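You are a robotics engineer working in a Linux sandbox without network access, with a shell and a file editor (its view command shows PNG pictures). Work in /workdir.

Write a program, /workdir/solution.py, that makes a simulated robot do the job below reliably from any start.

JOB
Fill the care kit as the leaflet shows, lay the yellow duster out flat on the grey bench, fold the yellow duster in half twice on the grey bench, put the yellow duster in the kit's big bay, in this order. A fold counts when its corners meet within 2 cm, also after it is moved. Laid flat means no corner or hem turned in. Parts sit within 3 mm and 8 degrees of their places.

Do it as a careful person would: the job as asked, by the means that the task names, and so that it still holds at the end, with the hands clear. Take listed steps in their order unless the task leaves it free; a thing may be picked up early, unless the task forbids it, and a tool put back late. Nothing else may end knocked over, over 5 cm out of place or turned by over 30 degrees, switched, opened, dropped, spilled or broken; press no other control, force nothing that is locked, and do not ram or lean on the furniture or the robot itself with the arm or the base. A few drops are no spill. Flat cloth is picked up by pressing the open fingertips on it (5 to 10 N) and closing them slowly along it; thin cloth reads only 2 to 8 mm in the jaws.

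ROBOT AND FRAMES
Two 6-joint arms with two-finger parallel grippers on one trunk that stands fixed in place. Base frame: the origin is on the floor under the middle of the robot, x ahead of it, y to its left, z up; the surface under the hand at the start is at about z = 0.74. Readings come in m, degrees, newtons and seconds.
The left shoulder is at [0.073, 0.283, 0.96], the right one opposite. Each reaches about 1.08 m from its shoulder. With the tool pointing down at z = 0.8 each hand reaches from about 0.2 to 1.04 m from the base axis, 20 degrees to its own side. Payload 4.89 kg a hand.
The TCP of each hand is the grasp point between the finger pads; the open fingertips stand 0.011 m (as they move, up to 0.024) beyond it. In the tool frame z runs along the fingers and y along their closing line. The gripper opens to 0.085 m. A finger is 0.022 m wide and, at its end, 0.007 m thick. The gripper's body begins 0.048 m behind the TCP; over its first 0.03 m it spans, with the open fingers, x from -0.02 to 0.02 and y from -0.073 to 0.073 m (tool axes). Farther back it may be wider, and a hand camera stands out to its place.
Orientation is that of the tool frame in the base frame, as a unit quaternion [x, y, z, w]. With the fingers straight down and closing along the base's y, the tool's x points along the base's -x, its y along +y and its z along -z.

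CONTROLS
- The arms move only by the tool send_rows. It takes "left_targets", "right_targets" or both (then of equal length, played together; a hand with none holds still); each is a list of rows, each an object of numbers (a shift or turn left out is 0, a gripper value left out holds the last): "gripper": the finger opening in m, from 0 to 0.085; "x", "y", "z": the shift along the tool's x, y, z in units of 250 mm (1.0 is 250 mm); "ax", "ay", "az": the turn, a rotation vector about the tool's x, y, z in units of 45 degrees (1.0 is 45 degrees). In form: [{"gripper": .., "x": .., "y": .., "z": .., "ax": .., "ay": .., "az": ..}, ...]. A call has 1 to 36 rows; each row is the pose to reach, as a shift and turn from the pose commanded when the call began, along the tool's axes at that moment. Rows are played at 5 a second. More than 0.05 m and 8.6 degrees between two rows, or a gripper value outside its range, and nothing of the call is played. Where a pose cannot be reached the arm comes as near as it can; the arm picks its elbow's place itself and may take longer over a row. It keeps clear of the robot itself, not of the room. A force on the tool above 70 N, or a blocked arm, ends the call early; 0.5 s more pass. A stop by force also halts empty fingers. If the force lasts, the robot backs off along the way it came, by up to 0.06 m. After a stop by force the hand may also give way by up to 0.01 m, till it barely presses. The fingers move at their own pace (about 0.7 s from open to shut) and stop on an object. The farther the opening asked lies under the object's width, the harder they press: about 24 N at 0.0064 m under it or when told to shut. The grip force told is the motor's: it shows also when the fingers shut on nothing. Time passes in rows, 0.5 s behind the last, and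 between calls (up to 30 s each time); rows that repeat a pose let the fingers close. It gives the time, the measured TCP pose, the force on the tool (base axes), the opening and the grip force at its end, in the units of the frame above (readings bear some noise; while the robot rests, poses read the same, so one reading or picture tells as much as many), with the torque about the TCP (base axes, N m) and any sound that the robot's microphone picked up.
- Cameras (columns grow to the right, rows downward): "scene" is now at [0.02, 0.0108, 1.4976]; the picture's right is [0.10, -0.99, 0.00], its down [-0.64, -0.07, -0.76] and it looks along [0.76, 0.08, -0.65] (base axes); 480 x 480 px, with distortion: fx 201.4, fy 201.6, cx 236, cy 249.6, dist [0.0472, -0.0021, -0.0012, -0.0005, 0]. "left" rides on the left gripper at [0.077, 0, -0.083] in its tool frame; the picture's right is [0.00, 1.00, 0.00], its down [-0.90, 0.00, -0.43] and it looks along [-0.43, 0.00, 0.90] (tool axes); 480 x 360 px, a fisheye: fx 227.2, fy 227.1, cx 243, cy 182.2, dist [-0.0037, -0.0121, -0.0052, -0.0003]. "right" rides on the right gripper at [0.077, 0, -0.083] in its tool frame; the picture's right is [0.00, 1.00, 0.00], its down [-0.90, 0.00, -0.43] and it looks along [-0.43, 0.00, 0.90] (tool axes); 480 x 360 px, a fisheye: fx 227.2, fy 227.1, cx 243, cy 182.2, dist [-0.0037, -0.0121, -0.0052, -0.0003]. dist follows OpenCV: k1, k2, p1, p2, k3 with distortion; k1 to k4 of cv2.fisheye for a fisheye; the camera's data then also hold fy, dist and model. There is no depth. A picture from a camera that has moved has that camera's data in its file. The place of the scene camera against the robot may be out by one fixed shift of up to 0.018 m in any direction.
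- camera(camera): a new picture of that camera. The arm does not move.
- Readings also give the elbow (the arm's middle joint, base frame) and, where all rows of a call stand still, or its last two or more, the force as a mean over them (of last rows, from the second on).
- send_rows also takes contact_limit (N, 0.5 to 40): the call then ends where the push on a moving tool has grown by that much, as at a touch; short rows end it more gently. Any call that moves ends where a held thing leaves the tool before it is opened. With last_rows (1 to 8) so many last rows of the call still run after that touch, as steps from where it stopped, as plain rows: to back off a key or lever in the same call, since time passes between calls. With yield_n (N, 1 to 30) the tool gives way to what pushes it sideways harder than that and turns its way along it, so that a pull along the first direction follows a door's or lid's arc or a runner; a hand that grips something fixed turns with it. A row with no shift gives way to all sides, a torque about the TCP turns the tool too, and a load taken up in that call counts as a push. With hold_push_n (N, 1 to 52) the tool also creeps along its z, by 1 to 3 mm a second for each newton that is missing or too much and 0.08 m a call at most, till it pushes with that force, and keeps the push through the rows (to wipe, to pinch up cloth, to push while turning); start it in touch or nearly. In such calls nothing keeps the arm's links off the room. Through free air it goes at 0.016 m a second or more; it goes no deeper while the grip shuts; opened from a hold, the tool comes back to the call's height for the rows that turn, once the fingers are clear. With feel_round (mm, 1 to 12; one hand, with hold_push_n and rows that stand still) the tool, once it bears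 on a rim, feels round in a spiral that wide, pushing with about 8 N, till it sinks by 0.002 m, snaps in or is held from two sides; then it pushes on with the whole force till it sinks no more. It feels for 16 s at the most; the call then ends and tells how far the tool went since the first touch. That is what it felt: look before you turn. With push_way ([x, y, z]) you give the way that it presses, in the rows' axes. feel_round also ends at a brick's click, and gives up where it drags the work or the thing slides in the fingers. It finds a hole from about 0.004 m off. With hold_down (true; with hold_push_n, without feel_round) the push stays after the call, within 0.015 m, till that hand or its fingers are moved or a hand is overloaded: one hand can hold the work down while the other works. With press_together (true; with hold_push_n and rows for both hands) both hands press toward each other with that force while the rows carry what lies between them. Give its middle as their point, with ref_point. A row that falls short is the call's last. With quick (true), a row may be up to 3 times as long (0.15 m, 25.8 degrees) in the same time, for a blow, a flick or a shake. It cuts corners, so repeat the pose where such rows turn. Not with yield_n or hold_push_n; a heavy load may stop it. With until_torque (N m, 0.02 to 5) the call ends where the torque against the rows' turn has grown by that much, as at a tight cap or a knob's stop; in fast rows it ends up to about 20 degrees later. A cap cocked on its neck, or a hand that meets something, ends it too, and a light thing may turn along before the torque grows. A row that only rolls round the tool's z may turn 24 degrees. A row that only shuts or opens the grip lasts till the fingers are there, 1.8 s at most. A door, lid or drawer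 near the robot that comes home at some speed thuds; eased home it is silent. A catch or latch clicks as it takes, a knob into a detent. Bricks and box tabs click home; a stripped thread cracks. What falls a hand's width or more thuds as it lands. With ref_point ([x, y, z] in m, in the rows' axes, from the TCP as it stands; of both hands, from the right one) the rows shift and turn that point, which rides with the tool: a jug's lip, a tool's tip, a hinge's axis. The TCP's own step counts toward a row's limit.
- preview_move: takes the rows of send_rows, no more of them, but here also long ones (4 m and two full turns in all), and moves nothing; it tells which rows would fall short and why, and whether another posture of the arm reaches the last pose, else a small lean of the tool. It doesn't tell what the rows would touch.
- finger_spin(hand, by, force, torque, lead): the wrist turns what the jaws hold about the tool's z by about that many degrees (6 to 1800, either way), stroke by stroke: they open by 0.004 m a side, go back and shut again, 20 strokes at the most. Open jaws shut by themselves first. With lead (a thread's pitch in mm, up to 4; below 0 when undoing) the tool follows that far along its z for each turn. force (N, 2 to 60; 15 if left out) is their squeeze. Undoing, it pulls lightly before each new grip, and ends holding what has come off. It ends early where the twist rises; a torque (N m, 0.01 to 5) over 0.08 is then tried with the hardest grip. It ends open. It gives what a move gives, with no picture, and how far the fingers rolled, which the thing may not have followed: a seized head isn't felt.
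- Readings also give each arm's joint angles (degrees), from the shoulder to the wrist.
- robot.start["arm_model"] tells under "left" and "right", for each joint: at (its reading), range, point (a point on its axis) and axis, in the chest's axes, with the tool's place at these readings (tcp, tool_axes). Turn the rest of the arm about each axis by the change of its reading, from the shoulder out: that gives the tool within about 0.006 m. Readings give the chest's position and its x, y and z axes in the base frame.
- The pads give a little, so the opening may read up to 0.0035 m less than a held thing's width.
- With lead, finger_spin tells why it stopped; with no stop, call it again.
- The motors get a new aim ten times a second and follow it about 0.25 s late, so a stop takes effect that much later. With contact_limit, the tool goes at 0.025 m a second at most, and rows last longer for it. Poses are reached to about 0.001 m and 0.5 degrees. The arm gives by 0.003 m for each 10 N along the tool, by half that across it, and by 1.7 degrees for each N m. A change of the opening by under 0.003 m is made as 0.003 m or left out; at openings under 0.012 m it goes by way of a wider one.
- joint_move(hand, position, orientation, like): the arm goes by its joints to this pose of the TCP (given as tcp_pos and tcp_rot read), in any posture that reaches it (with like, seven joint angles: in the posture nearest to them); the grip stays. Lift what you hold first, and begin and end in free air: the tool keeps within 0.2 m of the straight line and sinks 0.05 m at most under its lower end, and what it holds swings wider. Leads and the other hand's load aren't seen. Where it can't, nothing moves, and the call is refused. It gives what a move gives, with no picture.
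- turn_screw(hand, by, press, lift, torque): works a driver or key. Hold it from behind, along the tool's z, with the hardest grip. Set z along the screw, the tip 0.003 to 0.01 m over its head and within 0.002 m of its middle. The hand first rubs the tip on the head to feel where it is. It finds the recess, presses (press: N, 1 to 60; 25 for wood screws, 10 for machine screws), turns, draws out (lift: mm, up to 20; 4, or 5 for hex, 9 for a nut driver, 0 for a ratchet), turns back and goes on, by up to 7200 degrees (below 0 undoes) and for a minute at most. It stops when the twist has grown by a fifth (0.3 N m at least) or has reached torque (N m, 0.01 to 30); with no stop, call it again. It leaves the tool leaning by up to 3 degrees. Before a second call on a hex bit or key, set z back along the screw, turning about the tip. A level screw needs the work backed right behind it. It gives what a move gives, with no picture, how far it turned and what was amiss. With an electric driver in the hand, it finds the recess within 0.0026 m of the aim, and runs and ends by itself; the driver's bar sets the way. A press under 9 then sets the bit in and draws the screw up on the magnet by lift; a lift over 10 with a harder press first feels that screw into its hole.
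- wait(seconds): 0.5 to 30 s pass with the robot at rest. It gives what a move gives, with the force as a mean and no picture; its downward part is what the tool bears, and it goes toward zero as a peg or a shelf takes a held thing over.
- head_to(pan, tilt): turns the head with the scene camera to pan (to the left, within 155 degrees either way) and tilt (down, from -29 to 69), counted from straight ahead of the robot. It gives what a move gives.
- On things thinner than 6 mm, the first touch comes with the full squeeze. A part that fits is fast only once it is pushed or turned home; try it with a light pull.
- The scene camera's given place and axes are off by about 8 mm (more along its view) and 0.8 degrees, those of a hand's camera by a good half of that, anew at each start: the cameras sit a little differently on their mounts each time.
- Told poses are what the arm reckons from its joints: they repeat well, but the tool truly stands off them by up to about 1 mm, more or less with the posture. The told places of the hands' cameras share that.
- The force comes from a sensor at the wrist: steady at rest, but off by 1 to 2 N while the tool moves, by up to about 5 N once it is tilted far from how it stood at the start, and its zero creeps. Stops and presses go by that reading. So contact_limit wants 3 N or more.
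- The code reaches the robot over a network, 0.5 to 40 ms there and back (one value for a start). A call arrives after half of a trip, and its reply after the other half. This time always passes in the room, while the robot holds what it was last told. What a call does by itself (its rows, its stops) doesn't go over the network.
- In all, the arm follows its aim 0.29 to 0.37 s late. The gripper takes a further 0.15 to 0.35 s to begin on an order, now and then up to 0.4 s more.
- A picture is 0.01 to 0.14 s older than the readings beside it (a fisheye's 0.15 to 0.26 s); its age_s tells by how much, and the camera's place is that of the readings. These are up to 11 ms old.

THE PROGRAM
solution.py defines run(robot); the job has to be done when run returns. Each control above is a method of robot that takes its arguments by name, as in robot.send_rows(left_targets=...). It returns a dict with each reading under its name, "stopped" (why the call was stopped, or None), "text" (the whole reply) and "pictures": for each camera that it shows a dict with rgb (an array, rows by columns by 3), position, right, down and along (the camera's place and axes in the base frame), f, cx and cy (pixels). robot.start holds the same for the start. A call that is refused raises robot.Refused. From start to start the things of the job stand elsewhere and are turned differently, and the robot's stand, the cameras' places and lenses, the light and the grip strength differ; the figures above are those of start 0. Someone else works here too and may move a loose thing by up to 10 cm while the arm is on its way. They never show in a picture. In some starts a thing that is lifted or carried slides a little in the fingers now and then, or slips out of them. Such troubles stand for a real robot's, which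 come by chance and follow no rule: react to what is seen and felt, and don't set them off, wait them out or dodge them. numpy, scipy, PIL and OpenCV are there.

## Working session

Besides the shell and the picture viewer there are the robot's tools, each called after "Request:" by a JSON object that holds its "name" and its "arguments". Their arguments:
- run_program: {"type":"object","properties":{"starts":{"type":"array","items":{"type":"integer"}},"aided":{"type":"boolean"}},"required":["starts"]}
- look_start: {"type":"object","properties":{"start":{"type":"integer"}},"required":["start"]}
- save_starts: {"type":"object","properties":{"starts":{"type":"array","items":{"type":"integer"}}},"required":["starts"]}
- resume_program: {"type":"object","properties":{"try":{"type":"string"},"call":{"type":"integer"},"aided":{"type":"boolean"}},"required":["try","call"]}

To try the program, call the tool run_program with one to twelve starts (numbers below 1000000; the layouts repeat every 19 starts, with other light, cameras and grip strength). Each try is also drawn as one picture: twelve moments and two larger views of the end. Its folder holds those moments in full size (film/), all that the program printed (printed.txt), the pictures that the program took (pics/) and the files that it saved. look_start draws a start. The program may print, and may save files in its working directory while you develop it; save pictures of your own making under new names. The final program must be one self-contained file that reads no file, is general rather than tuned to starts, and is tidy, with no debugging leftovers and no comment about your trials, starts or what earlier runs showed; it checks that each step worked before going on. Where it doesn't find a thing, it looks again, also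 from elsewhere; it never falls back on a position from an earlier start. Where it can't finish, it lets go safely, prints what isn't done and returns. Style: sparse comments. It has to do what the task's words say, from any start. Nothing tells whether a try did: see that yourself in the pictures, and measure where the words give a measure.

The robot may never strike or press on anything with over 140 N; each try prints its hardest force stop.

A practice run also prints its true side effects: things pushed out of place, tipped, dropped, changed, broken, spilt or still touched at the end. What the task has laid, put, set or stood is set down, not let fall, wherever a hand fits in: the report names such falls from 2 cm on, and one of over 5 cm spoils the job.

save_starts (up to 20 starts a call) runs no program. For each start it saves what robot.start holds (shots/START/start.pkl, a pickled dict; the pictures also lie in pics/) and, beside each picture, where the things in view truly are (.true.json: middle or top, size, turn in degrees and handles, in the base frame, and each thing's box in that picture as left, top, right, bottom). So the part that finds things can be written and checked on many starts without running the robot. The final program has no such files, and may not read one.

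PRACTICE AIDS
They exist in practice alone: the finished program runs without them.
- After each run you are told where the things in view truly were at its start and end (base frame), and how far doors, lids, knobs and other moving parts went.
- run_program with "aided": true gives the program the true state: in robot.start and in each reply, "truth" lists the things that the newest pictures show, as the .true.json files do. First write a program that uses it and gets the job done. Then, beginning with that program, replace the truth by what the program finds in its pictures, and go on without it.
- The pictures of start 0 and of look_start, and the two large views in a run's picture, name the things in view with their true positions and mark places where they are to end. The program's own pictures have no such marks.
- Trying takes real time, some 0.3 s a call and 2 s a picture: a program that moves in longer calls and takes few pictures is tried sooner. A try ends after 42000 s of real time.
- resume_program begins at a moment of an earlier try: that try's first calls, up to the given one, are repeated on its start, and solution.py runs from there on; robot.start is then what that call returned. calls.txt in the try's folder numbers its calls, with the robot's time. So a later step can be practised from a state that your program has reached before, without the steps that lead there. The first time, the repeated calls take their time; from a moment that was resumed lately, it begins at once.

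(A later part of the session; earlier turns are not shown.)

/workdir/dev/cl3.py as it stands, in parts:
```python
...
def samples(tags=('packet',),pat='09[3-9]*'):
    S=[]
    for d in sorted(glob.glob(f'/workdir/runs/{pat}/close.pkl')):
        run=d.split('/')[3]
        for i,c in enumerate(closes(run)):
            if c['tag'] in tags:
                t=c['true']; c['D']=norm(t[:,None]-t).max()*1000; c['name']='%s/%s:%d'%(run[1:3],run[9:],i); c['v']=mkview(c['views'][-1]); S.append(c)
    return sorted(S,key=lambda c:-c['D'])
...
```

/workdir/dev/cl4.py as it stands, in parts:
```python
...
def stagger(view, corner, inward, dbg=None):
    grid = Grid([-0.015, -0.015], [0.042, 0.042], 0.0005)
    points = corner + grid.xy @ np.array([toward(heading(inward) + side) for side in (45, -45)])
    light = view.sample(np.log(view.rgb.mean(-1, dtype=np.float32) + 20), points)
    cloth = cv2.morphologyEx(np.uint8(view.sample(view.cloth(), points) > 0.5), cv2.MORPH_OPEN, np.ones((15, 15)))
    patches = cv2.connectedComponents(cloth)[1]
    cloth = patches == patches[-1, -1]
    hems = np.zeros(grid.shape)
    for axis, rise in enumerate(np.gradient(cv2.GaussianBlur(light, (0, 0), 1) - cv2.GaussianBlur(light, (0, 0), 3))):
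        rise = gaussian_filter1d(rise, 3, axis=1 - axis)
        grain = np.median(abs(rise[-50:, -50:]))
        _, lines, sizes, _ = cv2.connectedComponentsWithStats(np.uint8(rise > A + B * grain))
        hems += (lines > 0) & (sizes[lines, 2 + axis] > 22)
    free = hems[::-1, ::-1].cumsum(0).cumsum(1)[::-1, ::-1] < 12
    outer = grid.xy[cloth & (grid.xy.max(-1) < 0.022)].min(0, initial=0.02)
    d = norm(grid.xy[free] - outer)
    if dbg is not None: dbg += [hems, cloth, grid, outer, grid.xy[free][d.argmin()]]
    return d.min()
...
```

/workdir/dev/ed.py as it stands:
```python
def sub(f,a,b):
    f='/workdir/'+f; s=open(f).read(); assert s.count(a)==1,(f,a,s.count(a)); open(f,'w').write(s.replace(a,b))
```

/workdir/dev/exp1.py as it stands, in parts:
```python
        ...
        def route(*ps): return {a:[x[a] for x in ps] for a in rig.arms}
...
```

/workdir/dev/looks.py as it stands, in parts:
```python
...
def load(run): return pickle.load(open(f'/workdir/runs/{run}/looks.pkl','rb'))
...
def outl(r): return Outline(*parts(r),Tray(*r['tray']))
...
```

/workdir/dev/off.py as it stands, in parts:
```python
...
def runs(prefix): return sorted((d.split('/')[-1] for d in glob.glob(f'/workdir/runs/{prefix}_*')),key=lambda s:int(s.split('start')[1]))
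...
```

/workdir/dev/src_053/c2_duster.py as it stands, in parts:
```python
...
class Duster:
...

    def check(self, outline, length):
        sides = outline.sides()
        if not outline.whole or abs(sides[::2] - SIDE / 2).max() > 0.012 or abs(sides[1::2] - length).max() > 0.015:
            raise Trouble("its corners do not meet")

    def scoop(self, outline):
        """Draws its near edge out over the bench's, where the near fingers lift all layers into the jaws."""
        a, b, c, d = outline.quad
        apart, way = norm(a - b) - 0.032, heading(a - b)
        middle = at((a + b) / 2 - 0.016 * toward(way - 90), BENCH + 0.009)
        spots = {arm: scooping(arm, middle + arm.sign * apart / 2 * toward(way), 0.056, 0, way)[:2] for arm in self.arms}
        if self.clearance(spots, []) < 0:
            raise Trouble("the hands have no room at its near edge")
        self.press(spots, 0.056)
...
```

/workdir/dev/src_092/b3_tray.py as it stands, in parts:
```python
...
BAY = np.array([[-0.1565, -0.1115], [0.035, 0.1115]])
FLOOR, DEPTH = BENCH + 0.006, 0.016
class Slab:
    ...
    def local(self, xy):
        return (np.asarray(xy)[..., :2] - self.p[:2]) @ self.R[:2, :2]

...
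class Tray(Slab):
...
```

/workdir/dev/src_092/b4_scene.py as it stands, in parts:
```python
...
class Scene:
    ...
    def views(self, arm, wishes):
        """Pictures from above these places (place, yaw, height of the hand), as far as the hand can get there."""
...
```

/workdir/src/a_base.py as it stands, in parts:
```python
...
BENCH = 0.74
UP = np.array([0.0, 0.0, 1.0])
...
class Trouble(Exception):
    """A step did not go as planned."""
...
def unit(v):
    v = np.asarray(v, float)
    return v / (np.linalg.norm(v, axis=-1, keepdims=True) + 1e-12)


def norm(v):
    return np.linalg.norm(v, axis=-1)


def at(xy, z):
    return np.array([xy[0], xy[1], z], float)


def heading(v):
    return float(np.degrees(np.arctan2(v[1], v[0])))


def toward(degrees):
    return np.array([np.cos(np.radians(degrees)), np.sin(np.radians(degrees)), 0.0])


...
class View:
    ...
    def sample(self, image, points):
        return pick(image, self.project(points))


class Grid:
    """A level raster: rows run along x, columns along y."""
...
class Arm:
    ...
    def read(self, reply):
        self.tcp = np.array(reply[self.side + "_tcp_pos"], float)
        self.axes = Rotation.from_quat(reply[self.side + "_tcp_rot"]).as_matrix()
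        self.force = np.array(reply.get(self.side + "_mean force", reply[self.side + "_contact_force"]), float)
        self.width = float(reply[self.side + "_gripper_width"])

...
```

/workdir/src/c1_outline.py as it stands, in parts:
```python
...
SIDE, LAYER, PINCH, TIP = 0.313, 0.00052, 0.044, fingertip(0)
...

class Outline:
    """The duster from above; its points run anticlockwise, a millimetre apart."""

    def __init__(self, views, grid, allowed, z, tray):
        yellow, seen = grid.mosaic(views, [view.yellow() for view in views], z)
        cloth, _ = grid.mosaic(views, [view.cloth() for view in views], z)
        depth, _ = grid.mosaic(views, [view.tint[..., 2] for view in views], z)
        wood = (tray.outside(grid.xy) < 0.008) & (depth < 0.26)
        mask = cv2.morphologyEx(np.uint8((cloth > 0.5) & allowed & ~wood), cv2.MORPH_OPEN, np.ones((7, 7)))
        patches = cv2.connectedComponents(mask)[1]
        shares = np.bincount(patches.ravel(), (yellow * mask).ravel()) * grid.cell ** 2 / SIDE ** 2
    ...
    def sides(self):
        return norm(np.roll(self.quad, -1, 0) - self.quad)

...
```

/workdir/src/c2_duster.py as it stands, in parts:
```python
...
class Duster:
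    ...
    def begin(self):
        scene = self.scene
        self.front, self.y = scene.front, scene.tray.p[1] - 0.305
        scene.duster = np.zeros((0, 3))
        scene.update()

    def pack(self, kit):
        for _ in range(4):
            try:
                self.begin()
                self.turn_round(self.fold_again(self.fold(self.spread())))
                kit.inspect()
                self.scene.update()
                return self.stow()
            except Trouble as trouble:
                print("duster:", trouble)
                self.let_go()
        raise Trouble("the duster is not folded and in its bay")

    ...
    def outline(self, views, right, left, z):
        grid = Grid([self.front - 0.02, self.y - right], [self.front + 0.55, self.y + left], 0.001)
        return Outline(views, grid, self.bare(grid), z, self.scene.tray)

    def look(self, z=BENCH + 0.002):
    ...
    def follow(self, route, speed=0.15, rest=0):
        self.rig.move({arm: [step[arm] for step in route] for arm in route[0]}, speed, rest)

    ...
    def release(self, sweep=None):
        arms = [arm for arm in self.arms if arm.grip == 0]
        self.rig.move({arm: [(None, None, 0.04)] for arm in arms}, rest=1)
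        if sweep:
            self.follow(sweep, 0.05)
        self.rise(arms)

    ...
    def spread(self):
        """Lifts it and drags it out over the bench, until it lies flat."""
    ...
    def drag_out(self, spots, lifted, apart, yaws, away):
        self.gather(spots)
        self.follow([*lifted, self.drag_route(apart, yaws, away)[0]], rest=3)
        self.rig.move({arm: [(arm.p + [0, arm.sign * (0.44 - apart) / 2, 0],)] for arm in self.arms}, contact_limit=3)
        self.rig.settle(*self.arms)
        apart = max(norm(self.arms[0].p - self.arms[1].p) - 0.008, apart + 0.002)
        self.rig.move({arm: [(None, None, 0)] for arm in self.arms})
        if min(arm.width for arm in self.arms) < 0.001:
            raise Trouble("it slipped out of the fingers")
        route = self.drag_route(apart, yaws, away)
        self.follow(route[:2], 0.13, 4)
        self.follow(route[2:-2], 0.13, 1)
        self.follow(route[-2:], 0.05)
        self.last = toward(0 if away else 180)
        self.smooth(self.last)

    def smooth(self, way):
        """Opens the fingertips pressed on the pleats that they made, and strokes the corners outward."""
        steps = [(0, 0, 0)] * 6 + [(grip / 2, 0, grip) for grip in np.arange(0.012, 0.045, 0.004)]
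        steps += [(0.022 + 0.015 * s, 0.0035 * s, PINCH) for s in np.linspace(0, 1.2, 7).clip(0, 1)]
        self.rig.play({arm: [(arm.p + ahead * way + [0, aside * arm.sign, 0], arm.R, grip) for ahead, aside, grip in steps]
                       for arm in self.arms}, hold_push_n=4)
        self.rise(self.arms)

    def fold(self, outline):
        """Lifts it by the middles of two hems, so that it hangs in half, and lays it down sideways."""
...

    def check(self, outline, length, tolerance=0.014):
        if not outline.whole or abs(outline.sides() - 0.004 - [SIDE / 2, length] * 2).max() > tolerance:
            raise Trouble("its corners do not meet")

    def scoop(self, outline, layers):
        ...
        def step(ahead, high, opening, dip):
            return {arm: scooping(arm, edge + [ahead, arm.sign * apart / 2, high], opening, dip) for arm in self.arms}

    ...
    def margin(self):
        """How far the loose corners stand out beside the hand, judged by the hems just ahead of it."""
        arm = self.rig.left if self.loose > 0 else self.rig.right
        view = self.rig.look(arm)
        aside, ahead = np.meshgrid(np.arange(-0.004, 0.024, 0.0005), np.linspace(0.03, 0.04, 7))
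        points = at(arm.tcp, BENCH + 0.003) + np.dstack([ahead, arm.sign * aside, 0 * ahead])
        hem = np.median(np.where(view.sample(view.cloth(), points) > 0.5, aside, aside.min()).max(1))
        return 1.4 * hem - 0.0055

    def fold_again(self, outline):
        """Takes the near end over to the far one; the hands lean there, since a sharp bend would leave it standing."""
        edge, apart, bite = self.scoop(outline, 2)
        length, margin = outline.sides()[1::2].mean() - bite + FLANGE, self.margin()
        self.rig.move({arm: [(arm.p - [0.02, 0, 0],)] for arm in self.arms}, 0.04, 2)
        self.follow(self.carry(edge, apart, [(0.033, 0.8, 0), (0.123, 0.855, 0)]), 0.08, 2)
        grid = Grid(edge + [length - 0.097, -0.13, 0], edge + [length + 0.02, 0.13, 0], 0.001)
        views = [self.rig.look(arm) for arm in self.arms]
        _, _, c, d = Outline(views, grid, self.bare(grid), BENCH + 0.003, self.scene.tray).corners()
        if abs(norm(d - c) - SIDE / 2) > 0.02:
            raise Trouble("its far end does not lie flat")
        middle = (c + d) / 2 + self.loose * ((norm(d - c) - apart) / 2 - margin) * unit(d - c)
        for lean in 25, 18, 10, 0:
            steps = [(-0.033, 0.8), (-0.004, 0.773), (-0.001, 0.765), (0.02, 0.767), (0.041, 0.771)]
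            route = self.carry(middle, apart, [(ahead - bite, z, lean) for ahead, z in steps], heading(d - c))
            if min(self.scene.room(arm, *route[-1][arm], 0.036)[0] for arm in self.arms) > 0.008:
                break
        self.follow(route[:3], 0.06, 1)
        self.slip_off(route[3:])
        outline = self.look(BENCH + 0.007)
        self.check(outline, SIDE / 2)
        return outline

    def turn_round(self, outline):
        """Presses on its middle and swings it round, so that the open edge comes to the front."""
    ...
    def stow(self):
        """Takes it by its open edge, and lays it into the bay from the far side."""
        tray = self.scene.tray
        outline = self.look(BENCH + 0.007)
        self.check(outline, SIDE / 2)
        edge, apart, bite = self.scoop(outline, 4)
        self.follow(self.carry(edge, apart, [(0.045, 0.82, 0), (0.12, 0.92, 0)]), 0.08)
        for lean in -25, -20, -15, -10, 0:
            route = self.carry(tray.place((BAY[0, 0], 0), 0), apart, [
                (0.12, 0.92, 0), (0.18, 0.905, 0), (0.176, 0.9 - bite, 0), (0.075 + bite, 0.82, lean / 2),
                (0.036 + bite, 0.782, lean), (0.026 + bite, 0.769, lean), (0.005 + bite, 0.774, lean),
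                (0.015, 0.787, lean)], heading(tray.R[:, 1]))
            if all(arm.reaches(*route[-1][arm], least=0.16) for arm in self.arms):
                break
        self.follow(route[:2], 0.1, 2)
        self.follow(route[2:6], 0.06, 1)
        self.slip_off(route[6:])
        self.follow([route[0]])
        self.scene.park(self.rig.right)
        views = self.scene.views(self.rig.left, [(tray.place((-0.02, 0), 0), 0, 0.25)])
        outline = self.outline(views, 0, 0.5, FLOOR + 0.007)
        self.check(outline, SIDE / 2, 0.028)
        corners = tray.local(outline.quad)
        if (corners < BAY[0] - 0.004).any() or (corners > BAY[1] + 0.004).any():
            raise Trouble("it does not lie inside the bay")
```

```bash
cd /workdir/dev; python3 - <<'E'
s=open('cl4.py').read()
s=s.replace("""    patches = cv2.connectedComponents(cloth)[1]
    cloth = patches == patches[-1, -1]
""","    cloth = cloth > 0\n")
open('cl4.py','w').write(s)
E
python3 cl4.py bay; cat ../src/b3_tray.py | head -60; cat fin.py replay.py
```

```text
26/11 25/31 25/32 21/33 21/21 20/20 18/19 18/19 17/13 17/12 16/22 16/26 16/25 16/2 16/20 16/13 15/29 15/13 15/17 15/15 14/12 14/15 14/15 13/12 13/8 13/16 13/16 13/35 13/8 13/17 13/9 13/15 13/11 13/20 13/21 12/11 12/12 12/13 12/13 10/12 10/4 9/20 9/17 9/25 9/17 9/11 9/14 8/25 8/14 8/17 8/9
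1.0784588025134878 6.718727532055022 [ 0.2167 10.464 ]


# ---------------------------------------------------------------- the tray, the board and the bench

# The leaflet's order; each place from the tray's middle, and the radius of the ring or rim around it.
HOLES = {"cream stick": (0.133, 0.096, 0.0143), "orange stick": (0.133, 0.051, 0.0139),
         "brown stick": (0.133, 0.006, 0.0138), "black stick": (0.133, -0.039, 0.0137),
         "brush": (0.133, -0.091, 0.0116), "green tin": (0.072, 0.078, 0.0303), "red tin": (0.072, 0, 0.0303),
         "bottle": (0.072, -0.078, 0.0174)}
BAY = np.array([[-0.1565, -0.1115], [0.035, 0.1115]])
FLOOR, DEPTH = BENCH + 0.006, 0.016


class Slab:
    """A rectangular thing on the bench; p is the middle of its outline, which lies at the level top."""
    yaws = range(-90, 90, 3)

    def __init__(self, xy, yaw):
        self.p, self.R = at(xy, self.top), turn(UP, yaw)
        self.points, self.tangents = self.outline(0.008)

    @classmethod
    def outline(cls, spacing):
        return rectangle(-cls.half, cls.half, spacing)

    def prior(self):
        return self.p, self.R, np.diag(np.array([0.02, 0.02, 1e-5, 1e-5, 1e-5, 0.1]) ** -2)

    def edges(self, eye):
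        return self.p + self.points @ self.R.T, self.tangents @ self.R.T

    def hides(self, points, eye):
        share = np.maximum(self.top - points[:, 2:], 0) / (eye[2] - points[:, 2:])
        return (points[:, 2] < self.top - 0.001) & self.solid(points + share * (eye - points))

    def local(self, xy):
        return (np.asarray(xy)[..., :2] - self.p[:2]) @ self.R[:2, :2]

    def place(self, xy, z):
        return at(self.p + self.R @ at(xy, 0), z)

    def outside(self, xy):
        """How far these places are from it, seen from above."""
        return norm(np.maximum(abs(self.local(xy)) - self.half, 0))

    def solid(self, points):
        return self.outside(points) == 0

    @classmethod
    def find(cls, views, grid, others=(), allowed=True):
        """The best match in these views, by the step from dark to light across its outline."""
        slopes = 0
        for view in views:
            uv = view.project(grid.points(cls.top))
            image = cv2.GaussianBlur(pick(view.tint, uv)[..., 0], (0, 0), 1)
            slopes = slopes + np.clip(np.gradient(image), -0.03, 0.03) * (pick(view.clear, uv) > 0.99) * allowed
        span, options = int(norm(cls.half) / grid.cell) + 1, []
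        for yaw in cls.yaws:
            points, tangents = (v @ turn(UP, yaw).T for v in cls.outline(grid.cell))
            kernels = np.zeros((2, 2 * span + 1, 2 * span + 1), np.float32)
from replay import *
ims=[]
for run in sys.argv[1:]:
    d,L=clothlooks(run); P=allpics(run)
    def crop(v,c,z,label,half=.11):
        g=Grid([c[0]-half,c[1]-half],[c[0]+half-.0003,c[1]+half-.0003],.0006)
        im=np.dstack([g.mosaic([v],[v.rgb[...,k].astype(np.float32)],z)[0] for k in range(3)])
        b=im[...,1]; lo,hi=np.percentile(b[100:-100,100:-100],[0.5,99.5]); 
        im=np.clip((im-(lo-35))/(hi-lo+40)*255,0,255).astype(np.uint8)
        im=np.ascontiguousarray(im[::-1,::-1]); cv2.putText(im,label,(2,12),0,.45,(255,255,255),1); return im
    for k in (-2,-1):
        n,vs=L[k]; o=d.outline(vs,.38,.44,BENCH+.007)
        ims.append(crop(vs[0],o.middle,BENCH+.007,'%s %d L'%(run[-4:],n)))
        if k==-1: ims.append(crop(vs[1],o.middle,BENCH+.007,'%s %d R'%(run[-4:],n)))
    f=[f for m,c,f in P if m>n+1 and c=='left'][0]
    ims.append(crop(loadview(f,d.rig.left.mount),d.scene.tray.place((-.06,0),0),FLOOR+.007,os.path.basename(f)))
tile(ims,4)
"""Offline look at the pictures of an unaided try: survey from its own pictures, then the cloth looks."""
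from off import *
import os,re
def allpics(run): return sorted(((int(os.path.basename(f).split('_')[0]),os.path.basename(f).split('_')[1][:-4],f) for f in glob.glob(f'/workdir/runs/{run}/pics/*.png') if 'scene' not in f and '/000_' not in f))
def survey(run):
    cache=f'/workdir/runs/{run}/survey.pkl'
    rig=fake(lay(run)); sc=Scene(rig); P=allpics(run)
    if not os.path.exists(cache):
        q={'left':[f for n,c,f in P if c=='left'],'right':[f for n,c,f in P if c=='right']}
        def look(arm): return loadview(q[arm.side].pop(0),arm.mount)
        rig.look=look; rig.move=lambda *a,**k:None; sc.park=lambda a:None
        sc.views=lambda arm,wishes:[look(arm) for w in wishes]
        sc.survey()
        pickle.dump((rig.left.mount,rig.right.mount,sc.front,sc.end,[(t.p,heading(t.R[:,0])) for t in (sc.tray,sc.board,sc.leaflet)]),open(cache,'wb'))
    a,b,sc.front,sc.end,sl=pickle.load(open(cache,'rb')); rig.left.mount[:]=a; rig.right.mount[:]=b
    sc.tray,sc.board,sc.leaflet=Tray(*sl[0]),Board(*sl[1]),Leaflet(*sl[2])
    sc.parts={n:sc.tray.seated(n) for n in HOLES}
    return sc,P
def clothlooks(run):
    sc,P=survey(run); d=Duster(sc); d.begin(); out=[]
    for (n,c,f),(m,e,g) in zip(P,P[1:]):
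        if c=='left' and e=='right' and m==n+1 and n>100:
            vs=[loadview(f,sc.rig.left.mount),loadview(g,sc.rig.right.mount)]
            out.append((n,vs))
    return d,out
def pict(d,vs,z=BENCH+.002,sc=.5,label=''):
    g=Grid([d.front-.02,d.y-.24],[d.front+.4195,d.y+.2395],.001)
    im=np.dstack([g.mosaic(vs,[v.rgb[...,c].astype(np.float32) for v in vs],z)[0] for c in range(3)]).clip(0,255).astype(np.uint8)
    px=lambda p:tuple(int(v) for v in ((np.asarray(p[:2])-g.low)/g.cell)[::-1])
    try:
        o=d.outline(vs,.38,.44,z); cv2.polylines(im,[np.array([px(c) for c in o.points[::3]])],True,(0,0,255),1)
    except Trouble: pass
    im=cv2.resize(np.ascontiguousarray(im[::-1,::-1]),None,fx=sc,fy=sc,interpolation=cv2.INTER_AREA)
    cv2.putText(im,label,(2,12),0,.42,(255,255,255),1); return im
def flaws(o):
    corners,hull=o.corners(),cv2.convexHull(np.float32(o.points[:,:2]))
    dent=max(cv2.pointPolygonTest(hull,p[:2].tolist(),True) for p in o.points[::3])
    blunt,bent=(norm(o.points-e[:,None]).min(1).max() for e in (corners,o.quad))
    return 'area %.2f whole %d sides %s dent %.1f blunt %.1f bent %.1f flat %d'%(o.area,o.whole,np.round(norm(corners-np.roll(corners,1,0))*1e3),dent*1e3,blunt*1e3,bent*1e3,o.is_flat(0))
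if __name__=='__main__':
    ims=[]
    for run in sys.argv[3:]:
        run,_,ks=run.partition(':')
        d,L=clothlooks(run); print(run,d.front,d.y)
        if ks: L=[L[k] for q in ks.split(',') for k in (range(int(q.split('_')[0]),int(q.split('_')[1])+1) if '_' in q else [int(q)])]
        for k,(n,vs) in enumerate(L):
            try: print(k,n,flaws(d.outline(vs,.38,.44,BENCH+.002)))
            except Trouble as t: print(k,n,t)
            ims.append(pict(d,vs,sc=float(sys.argv[2]),label='%s %d'%(run[-4:],n)))
    tile(ims,int(sys.argv[1]))
```

View /workdir/dev/a.png

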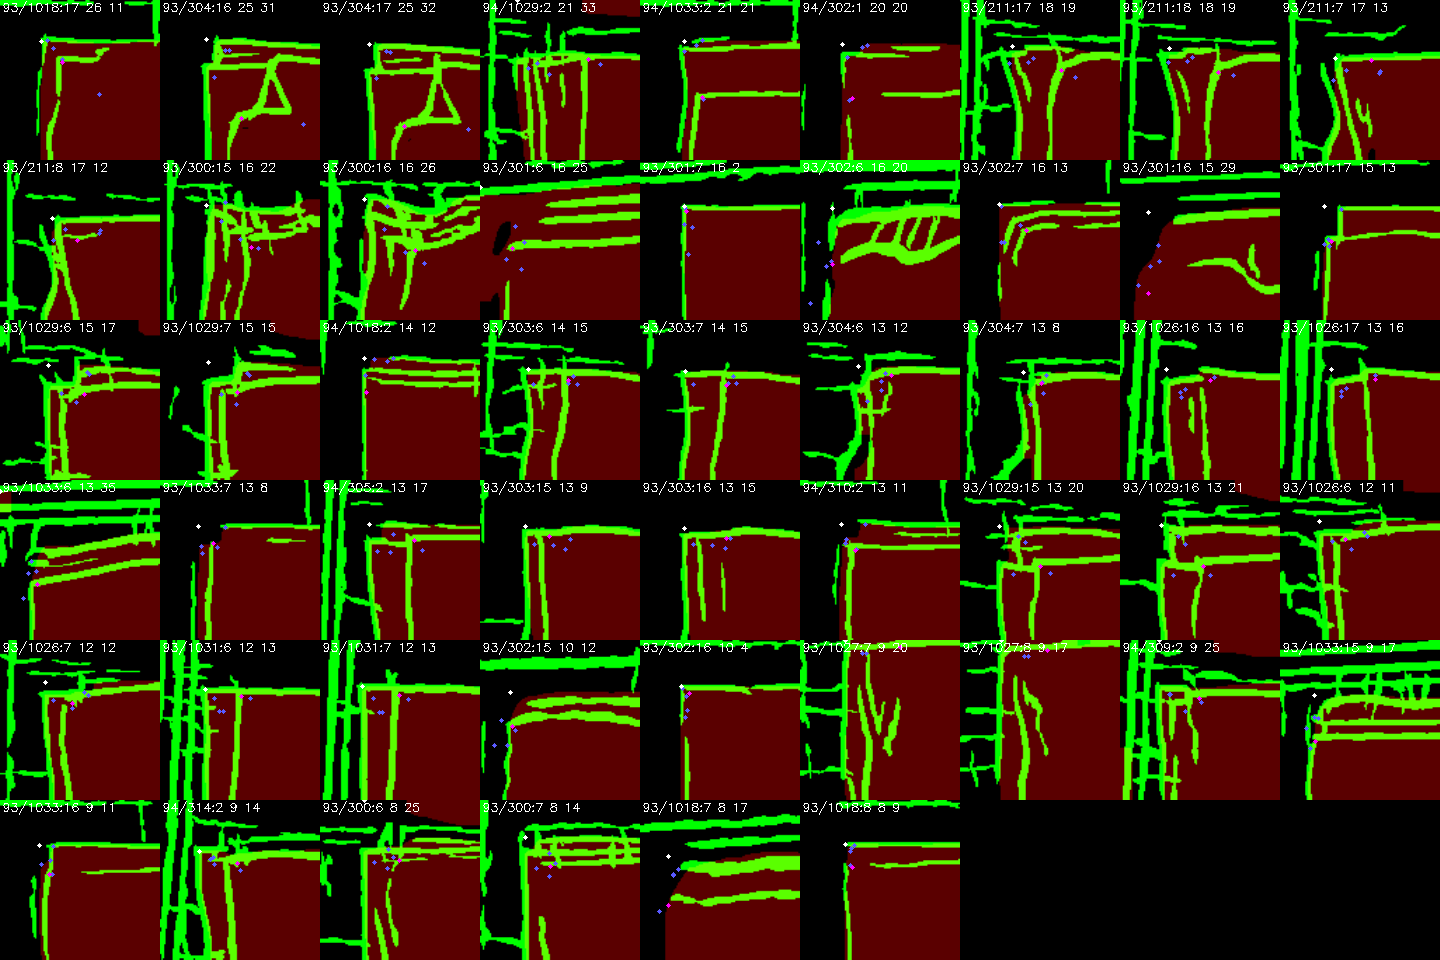

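```bash
cd /workdir; grep -B2 "CHECK FAILS" runs/09[0134]*/log.txt | grep LOOK | sed 's/runs\///; s/log.txt-\[.*r\] //' | cut -c1-170; cat dev/looks.py | head -30; grep -n "looks.pkl" -B8 dev/clothlog.py | head -50
```

```text
093_start1018/LOOK stow area 0.24 open 0.24 whole 1 sides [160.6, 138.2, 163.7, 148.0] flaw [0] true [10.1, 8.3, 3.3, 3.7, 3.0, 6.5] top 0.764 
093_start1027/LOOK stow area 0.20 open 0.27 whole 1 sides [101.8, 157.7, 132.1, 155.5] flaw [0] true [9.4, 5.5, 8.0, 2.2, 7.3, 8.8] top 0.766 
093_start211/LOOK stow area 0.24 open 0.24 whole 1 sides [166.3, 159.9, 160.7, 135.5] flaw [0] true [2.2, 12.4, 17.9, 12.3, 11.0, 12.0] top 0.764 
093_start302/LOOK fold_again area 0.25 open 0.25 whole 1 sides [164.3, 155.8, 167.7, 145.1] flaw [0] true [11.4, 5.1, 9.1, 7.3, 8.4, 10.9] top 0.768 
094_start1027/LOOK stow area 0.20 open 0.26 whole 1 sides [760.0, 1762.3, 1004.2, 156.0] flaw [0] true [11.9, 10.2, 8.8, 4.6, 6.5, 13.6] top 0.764 
from off import *
def view(t):
    rgb,p,R,f,m,k,hand=t
    return View(dict(rgb=rgb,position=p,right=R[:,0],down=R[:,1],along=R[:,2],f=f[0],fy=f[1],cx=m[0],cy=m[1],dist=k),hand,np.zeros(6))
def load(run): return pickle.load(open(f'/workdir/runs/{run}/looks.pkl','rb'))
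def parts(r):
    g=Grid(r['low'],r['low']+.001*np.array(r['shape'])-1e-6,.001); al=np.unpackbits(r['allowed'])[:g.shape[0]*g.shape[1]].reshape(g.shape)>0
    return [view(v) for v in r['views']],g,al,r['z']
def outl(r): return Outline(*parts(r),Tray(*r['tray']))
def pict(r,sc=.5,label='',crop=(0,440,90,570),marks=True):
    vs,g,al,z=parts(r)
    im=np.dstack([g.mosaic(vs,[v.rgb[...,c].astype(np.float32) for v in vs],z)[0] for c in range(3)]).clip(0,255).astype(np.uint8)
    px=lambda p:tuple(int(v) for v in ((np.asarray(p[:2])-g.low)/g.cell)[::-1])
    if marks:
        try:
            o=Outline(vs,g,al,z,Tray(*r['tray'])); cv2.polylines(im,[np.array([px(c) for c in o.points[::3]])],True,(0,0,255),1)
            for k,m in o.tips():
                if m>.1: cv2.circle(im,px(o.points[k]),int(4+10*m),(0,255,255),2)
        except Trouble: pass
        for p in r.get('spots',[]): cv2.circle(im,px(p),7,(255,0,0),-1)
        for p in r['true'][0]: cv2.drawMarker(im,px(p),(255,0,255),cv2.MARKER_CROSS,16,3)
    im=im[crop[0]:crop[1],crop[2]:crop[3]]
    im=cv2.resize(np.ascontiguousarray(im[::-1,::-1]),None,fx=sc,fy=sc,interpolation=cv2.INTER_AREA)
    cv2.putText(im,'%s %d %s %.2f'%(label,r['n'],r['stage'][:6],r['true'][1]),(2,12),0,.42,(255,255,255),1)
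    return im
if __name__=='__main__':
    # looks.py prefix cols scale start:a-b ...
    ims=[]
    for a in sys.argv[4:]:
        s,_,ks=a.partition(':'); R=load(f'{sys.argv[1]}_start{s}')
1-REC=[]
2-def pv(v): return (v.rgb,v.p,v.R,v.focal,v.middle,v.k,v.hand)
3-_oi=Outline.__init__
4-def oi(s,views,grid,allowed,z,tray):
5-    t=SPY[0].duster(); sc=SC[0]
6-    REC.append(dict(n=SPY[0].n,views=[pv(v) for v in views],low=grid.low,shape=grid.shape,allowed=np.packbits(allowed),z=z,true=t,front=sc.front,tray=(sc.tray.p,heading(sc.tray.R[:,0])),stage=STAGE[0],last=DU[0].last))
7:    pickle.dump(REC,open('looks.pkl','wb'))
8-    _oi(s,views,grid,allowed,z,tray)
9-    c=np.array(t[0]); d=norm(c[:,None]-c)
10-    say('LOOK',STAGE[0],'area %.2f'%s.area,'open',t[1],'whole',int(s.whole),'sides',mm(s.sides()),'flaw',[int(s.is_flat(0))],'true',mm([d[0,1],d[1,2],d[2,3],d[3,0],d[0,2],d[1,3]]),'top',t[2],'' if STAGE[0]=='spread' else '\n      CORNERS %s quad %s'%(np.round(c*1000).astype(int).tolist(),np.round(s.quad[:,:2]*1000).astype(int).tolist()))
11-Outline.__init__=oi
12-STAGE=['']; SC=[None]; DU=[None]
13-for nm in ('spread','fold','fold_again','turn_round','stow'): hook(Duster,nm,before=lambda s,*a,nm=nm:STAGE.__setitem__(0,nm))
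14-hook(Duster,'__init__',before=lambda s,sc:(SC.__setitem__(0,sc),DU.__setitem__(0,s)))
15-def _g(s,spots,*a):
16:    REC[-1]['spots']=[p+R[:,2]*0.02 for p,R in spots.values()]; pickle.dump(REC,open('looks.pkl','wb'))
```

```bash
cd /workdir/dev; cat > t28.py <<'E'
from looks import *
for pre in ('090','091','093','094'):
  for run in runs(pre):
    try: R=load(run)
    except Exception: continue
    for r in R:
        if abs(r['z']-FLOOR-.007)<1e-4 and 'tray' in r:
            tray=Tray(*r['tray'])
            try: o=outl(r)
            except Trouble as t: print(run,t); continue
            P=tray.local(o.points); c=np.array(r['true'][0])
            print(run[:3],run[9:],'%.2f'%o.area,np.round(np.ptp(P,axis=0)*1e3),np.round(np.r_[P.min(0)-BAY[0],BAY[1]-P.max(0)]*1e3),'%.0f'%(norm(c[:,None]-c).max()*1e3),end=' | ')
E
python3 t28.py
```

```text
093 211 0.27 [166. 164.] [15. 29. 10. 30.] 17 | 093 211 0.26 [164. 160.] [19. 31.  9. 32.] 18 | 093 300 0.26 [162. 162.] [25. 31.  4. 30.] 8 | 093 300 0.26 [158. 165.] [18. 28. 15. 29.] 16 | 093 301 0.26 [170. 168.] [12. 30.  9. 26.] 16 | 093 301 0.26 [166. 164.] [15. 28. 10. 31.] 15 | 093 302 0.26 [162. 166.] [23. 28.  6. 29.] 16 | 093 302 0.25 [159. 164.] [17. 27. 15. 31.] 10 | 093 303 0.26 [165. 168.] [21. 22.  5. 33.] 14 | 093 303 0.26 [165. 164.] [18. 30.  8. 29.] 13 | 093 304 0.25 [161. 164.] [21. 26. 10. 33.] 13 | 093 304 0.26 [161. 162.] [24. 34.  7. 28.] 25 | 093 1018 0.25 [165. 164.] [17. 29. 10. 29.] 8 | 093 1018 0.25 [160. 164.] [20. 32. 12. 26.] 26 | 093 1026 0.26 [161. 164.] [21. 28.  9. 31.] 12 | 093 1026 0.25 [168. 168.] [14. 24.  9. 30.] 13 | 093 1027 0.20 [158. 162.] [25. 32.  9. 29.] 9 | 093 1029 0.26 [162. 165.] [22. 31.  8. 27.] 15 | 093 1029 0.26 [170. 176.] [16. 23.  6. 24.] 13 | 093 1031 0.26 [169. 170.]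 [13. 23.  9. 29.] 12 | 093 1033 0.26 [165. 163.] [19. 29.  8. 31.] 13 | 093 1033 0.25 [161. 164.] [19. 28. 12. 30.] 9 | 094 302 0.26 [164. 168.] [17. 30. 11. 26.] 20 | 094 305 0.26 [166. 163.] [17. 33.  8. 26.] 13 | 094 309 0.25 [161. 166.] [14. 23. 16. 33.] 9 | 094 310 0.26 [164. 163.] [20. 27.  7. 32.] 13 | 094 314 0.25 [169. 172.] [14. 19.  9. 32.] 9 | 094 1018 0.26 [161. 165.] [24. 30.  6. 29.] 14 | 094 1027 0.20 [157. 163.] [16. 31. 19. 29.] 14 | 094 1029 0.25 [161. 161.] [18. 35. 13. 27.] 21 | 094 1033 0.26 [163. 162.] [19. 31. 10. 30.] 21 | 
```

```bash
cd /workdir; cp -r src dev/src_094; cd dev; python3 - <<'E'
from ed import sub
f='src/c2_duster.py'
sub(f,'''        outline = self.outline(views, 0, 0.5, FLOOR + 0.007)
        self.check(outline, SIDE / 2, 0.028)
        corners = tray.local(outline.quad)
        if (corners < BAY[0] - 0.004).any() or (corners > BAY[1] + 0.004).any():
            raise Trouble("it does not lie inside the bay")''','''        points = tray.local(self.outline(views, 0, 0.5, FLOOR + 0.007).points)
        if (points < BAY[0] - 0.004).any() or (points > BAY[1] + 0.004).any():
            raise Trouble("it does not lie inside the bay")
        if abs(np.ptp(points, axis=0) - 0.006 - SIDE / 2).max() > 0.025:
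            raise Trouble("it has lost its shape in the bay")''')
sub(f,'''    def check(self, outline, length, tolerance=0.014):
        if not outline.whole or abs(outline.sides() - 0.004 - [SIDE / 2, length] * 2).max() > tolerance:
            raise Trouble("its corners do not meet")
''','''    def check(self, outline, length):
        if not outline.whole or abs(outline.sides() - 0.002 - [SIDE / 2, length] * 2).max() > 0.015:
            raise Trouble("its edges do not meet")

    def check_corners(self, tolerance):
        """Looks aslant at the four loose corners from close by."""
        k = int(self.loose > 0)
        corners = self.look(BENCH + 0.007).corners()
        inward = unit(corners[k + 2] - corners[k])
        view, = self.scene.views(self.arms[k], [(corners[k] - 0.03 * inward, heading(inward), 0.056)])
        if stagger(view, at(corners[k], BENCH + 0.002), inward) > tolerance:
            raise Trouble("its corners do not meet")
''')
sub(f,'''        for _ in range(4):
            try:
                self.begin()
                self.turn_round(self.fold_again(self.fold(self.spread())))
''','''        for tolerance in 0.0165, 0.017, 0.018, 0.019, 0.02:
            try:
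                self.begin()
                self.turn_round(self.fold_again(self.fold(self.spread())))
                self.check_corners(tolerance)
''')
sub(f,"1.4 * hem - 0.0055","1.4 * hem - 0.0035")
sub(f,"[(-0.033, 0.8), (-0.004, 0.773), (-0.001, 0.765), (0.02, 0.767), (0.041, 0.771)]","[(-0.031, 0.8), (-0.002, 0.773), (0.001, 0.765), (0.022, 0.767), (0.043, 0.771)]")
sub(f,'''        self.follow(route[-2:], 0.05)
        self.last = toward(0 if away else 180)
        self.smooth(self.last)
''','''        self.last = toward(0 if away else 180)
        if apart > 0.235:
            self.follow(route[-2:], 0.05)
            self.smooth(self.last)
        else:
            # Fingers pressed into a bundle can get caught in it.
            self.follow([{arm: (p + 0.008 * UP, R) for arm, (p, R) in step.items()} for step in route[-2:]], 0.05)
            self.release()
''')
sub('src/c1_outline.py','''

class Outline:''','''

def stagger(view, corner, inward):
    """How far the layers' corners lie apart: from the outermost one to where no hem shows any more."""
    grid = Grid([-0.015, -0.015], [0.042, 0.042], 0.0005)
    points = corner + grid.xy @ np.array([toward(heading(inward) + side) for side in (45, -45)])
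    light = view.sample(np.log(view.rgb.mean(-1, dtype=np.float32) + 20), points)
    hems = np.zeros(grid.shape)
    for axis, rise in enumerate(np.gradient(cv2.GaussianBlur(light, (0, 0), 1) - cv2.GaussianBlur(light, (0, 0), 3))):
        rise = gaussian_filter1d(rise, 3, axis=1 - axis)
        grain = np.median(abs(rise[-50:, -50:]))
        _, lines, sizes, _ = cv2.connectedComponentsWithStats(np.uint8(rise > 0.0008 + 3.2 * grain))
        hems += (lines > 0) & (sizes[lines, 2 + axis] > 22)
    plain = hems[::-1, ::-1].cumsum(0).cumsum(1)[::-1, ::-1] < 12
    cloth = cv2.morphologyEx(np.uint8(view.sample(view.cloth(), points) > 0.5), cv2.MORPH_OPEN, np.ones((15, 15)))
    outermost = grid.xy[(cloth > 0) & (grid.xy.max(-1) < 0.022)].min(0, initial=0.006)
    # Seen aslant, the layers' height makes them look farther apart.
    return 0.7 * norm(grid.xy[plain] - outermost).min(initial=0.1)


class Outline:''')
E
cd /workdir; cat dev/ed.py; cd dev; python3 - <<'E'
from cl3 import *
print(' '.join('%.0f/%.1f'%(c['D'],1000*stagger(c['v'],at(c['quad'][c['k']],BENCH+.002),unit(c['quad'][c['k']+2]-c['quad'][c['k']]))) for c in samples()))
E
cat /workdir/src/b5_kit.py | sed -n 1,140p
```

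```text
def sub(f,a,b):
    f='/workdir/'+f; s=open(f).read(); assert s.count(a)==1,(f,a,s.count(a)); open(f,'w').write(s.replace(a,b))
31/22.8 28/24.0 28/24.3 22/22.0 19/17.7 19/20.5 19/17.1 19/11.6 18/15.4 18/14.3 18/11.4 18/10.9 17/12.7 17/17.2 17/17.9 16/16.5 16/15.0 16/9.3 16/10.0 16/9.1 16/6.2 15/16.0 15/15.7 15/12.2 15/12.2 14/9.0 14/9.4 14/8.9 14/8.9 14/9.7 14/8.7 14/10.2 14/17.2 14/13.2 14/10.4 14/10.9 13/11.6 12/11.9 12/12.1 12/12.7 12/12.2 12/10.0 12/22.1 11/11.5 11/12.4 11/10.1 11/13.5 11/13.5 11/9.9 11/7.4 10/10.3 10/10.6 10/12.5 10/12.2 10/10.9 10/10.4 10/8.7 10/8.5 9/13.8 9/11.8 9/12.0 9/11.4 7/9.6 7/7.4


# ---------------------------------------------------------------- filling the kit

# The width that the jaws meet, and the heights on the part where its fingertips end from above and cross it aslant.
HOLDS = {"stick": (0.0156, 0.04, 0.052), "brush": (0.0288, 0.056, 0.066), "tin": (0.05, 0.021, 0.026),
         "bottle": (0.034, 0.032, 0.042)}


class Grasp:
    """A way to take a part: the hand's axes, and how far the fingertips pass the axis at some height on it."""

    def __init__(self, arm, part, R, height, past, play):
        self.arm, self.R, self.height, self.past = arm, R, height, past
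        self.width = HOLDS[part.name.split()[-1]][0]
        self.opening = min(OPEN, self.width + 2 * play)
        self.aim(part)

    def aim(self, part):
        self.part = part
        crossing = part.p + part.axis * (self.height - part.height / 2)
        self.p = crossing + self.R[:, 2] * (self.past - fingertip(self.width))

    def after(self, p, spin):
        """The hand's pose that has turned the part by spin and brought its middle to p."""
        return p + spin @ (self.p - self.part.p), spin @ self.R


class Kit:
    def __init__(self, scene):
        self.scene, self.rig = scene, scene.rig
        self.held = self.last = None
        self.doubted, self.failed = [], []

    def fill(self):
        for name in HOLES:
            if name not in self.scene.parts:
                self.seek(name, self.scene.board.p)
        for _ in range(3):
            for name in HOLES:
                if not self.is_home(name):
                    self.bring_home(name)
            if self.inspect():
                return
        raise Trouble("not all parts sit in the kit")

    def is_home(self, name):
        part = self.scene.parts.get(name)
        if part is None:
            return False
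        off = part.p - self.scene.tray.seated(name).p
        return norm(off[:2]) < 0.003 and -0.007 < off[2] < 0.003 and part.axis[2] > 0.993

    def inspect(self):
        """Looks at the tray anew, and at each part in its hole."""
        scene = self.scene
        holes = scene.tray.place((0.08, 0), BENCH)
        views = scene.views(self.rig.left, [(holes, 60, 0.15), (holes, -60, 0.15), (holes + [0.03, 0, 0], 0, 0.15)])
        self.follow_tray(views)
        for name in HOLES:
            if name not in scene.parts or scene.tray.outside(scene.parts[name].p) == 0:
                self.check_hole(name, views)
        return all(map(self.is_home, HOLES))

    def check_hole(self, name, views):
        scene = self.scene
        part = scene.tray.seated(name)
        part.allow(0.002, 0.003, 0.04)
        scene.parts.pop(name, None)
        if part.shows(views, [scene.tray, *scene.others(name)]):
            scene.parts[name] = part

    def follow_tray(self, views, others=()):
        """Fits the tray to these views, finding it anew if it was moved; tells how far it went."""
        scene, old = self.scene, self.scene.tray
        home = [name for name in HOLES if self.is_home(name)]
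        tray = Tray(old.p, heading(old.R[:, 0]))
        fit([tray], views, [*others, *map(old.seated, home)], (0.003, 0.002, 0.001, 0.001))
        if tray.sharp < 0.6:
            tray = Tray.find(views, Grid(old.p - 0.35, old.p + 0.35, 0.004), others)
            if tray is None or tray.sharp < 0.55:
                raise Trouble("the tray is not in sight")
        scene.tray = tray
        scene.parts.update({name: tray.seated(name) for name in home})
        return norm(tray.p - old.p)

    def bring_home(self, name):
        scene = self.scene
        self.last = scene.board.p
        for _ in range(20):
            try:
                if name not in scene.parts:
                    self.seek(name, self.last)
                if self.is_home(name):
                    return
                self.last = scene.parts[name].p
                scene.update(name)
                self.advance(scene.parts[name])
            except Trouble as trouble:
                print("%s: %s" % (name, trouble))
                if self.held:
                    self.abandon()
                scene.parts.pop(name, None)
            scene.update()
        if not self.is_home(name):
            raise Trouble("the %s is not in the kit" % name)

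    def seek(self, name, last):
        """Looks for a part: first where it was last, then all over the bench."""
        scene = self.scene
        if scene.tray.outside(last) < 0.03:
            self.inspect()
        sweep = [at([scene.front + x, y], 0) for x in (0.13, 0.32, 0.5) for y in scene.end - np.arange(0.12, 1.2, 0.25)]
        sweep = [place for place in sweep if scene.leaflet.outside(place) > 0.02]
        found = []
        for place in (last, *sorted(sweep, key=lambda p: norm(p[:2] - last[:2]))):
            if name in scene.parts or any(part.mark > SURE for part in found):
                break
            try:
                found += self.spot(name, place, scene.views(scene.nearest(place), [
                    (place - [0.02, 0, 0], 0, 0.23), (place - [0, 0.03, 0], 70, 0.2), (place + [0, 0.03, 0], -70, 0.2)]))
            except Trouble as trouble:
                print("%s: %s" % (name, trouble))
        if name not in scene.parts:
            if not found:
                raise Lost("the %s is nowhere to be seen" % name)
            scene.parts[name] = max(found, key=lambda part: part.mark)

    def spot(self, name, place, views):
        """The fair matches for the part round this place; one that is partly covered gets a low mark."""
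        scene, found = self.scene, []
        grid = Grid([max(place[0] - 0.25, scene.front - 0.03), place[1] - 0.25], place + 0.25, 0.003)
        for level, aslant in (BENCH + 0.004, False), (Tray.top, False), (BENCH + 0.004, True):
            allowed = ~scene.leaflet.screens(grid.xy) & (aslant | (abs(scene.level(grid.xy) - level) < 0.008))
            for part in search(name, views, grid, scene.others(name), level, aslant, allowed)[:3]:
                scene.seat(part)
                part.mark = part.settle(views, [scene.tray, *scene.others(name)], (0.002, 0.001)) - 0.05 * aslant
                if part.mark > 0.28 and scene.admits(part):
                    found.append(part)
            if any(part.mark > 0.68 for part in found):
```

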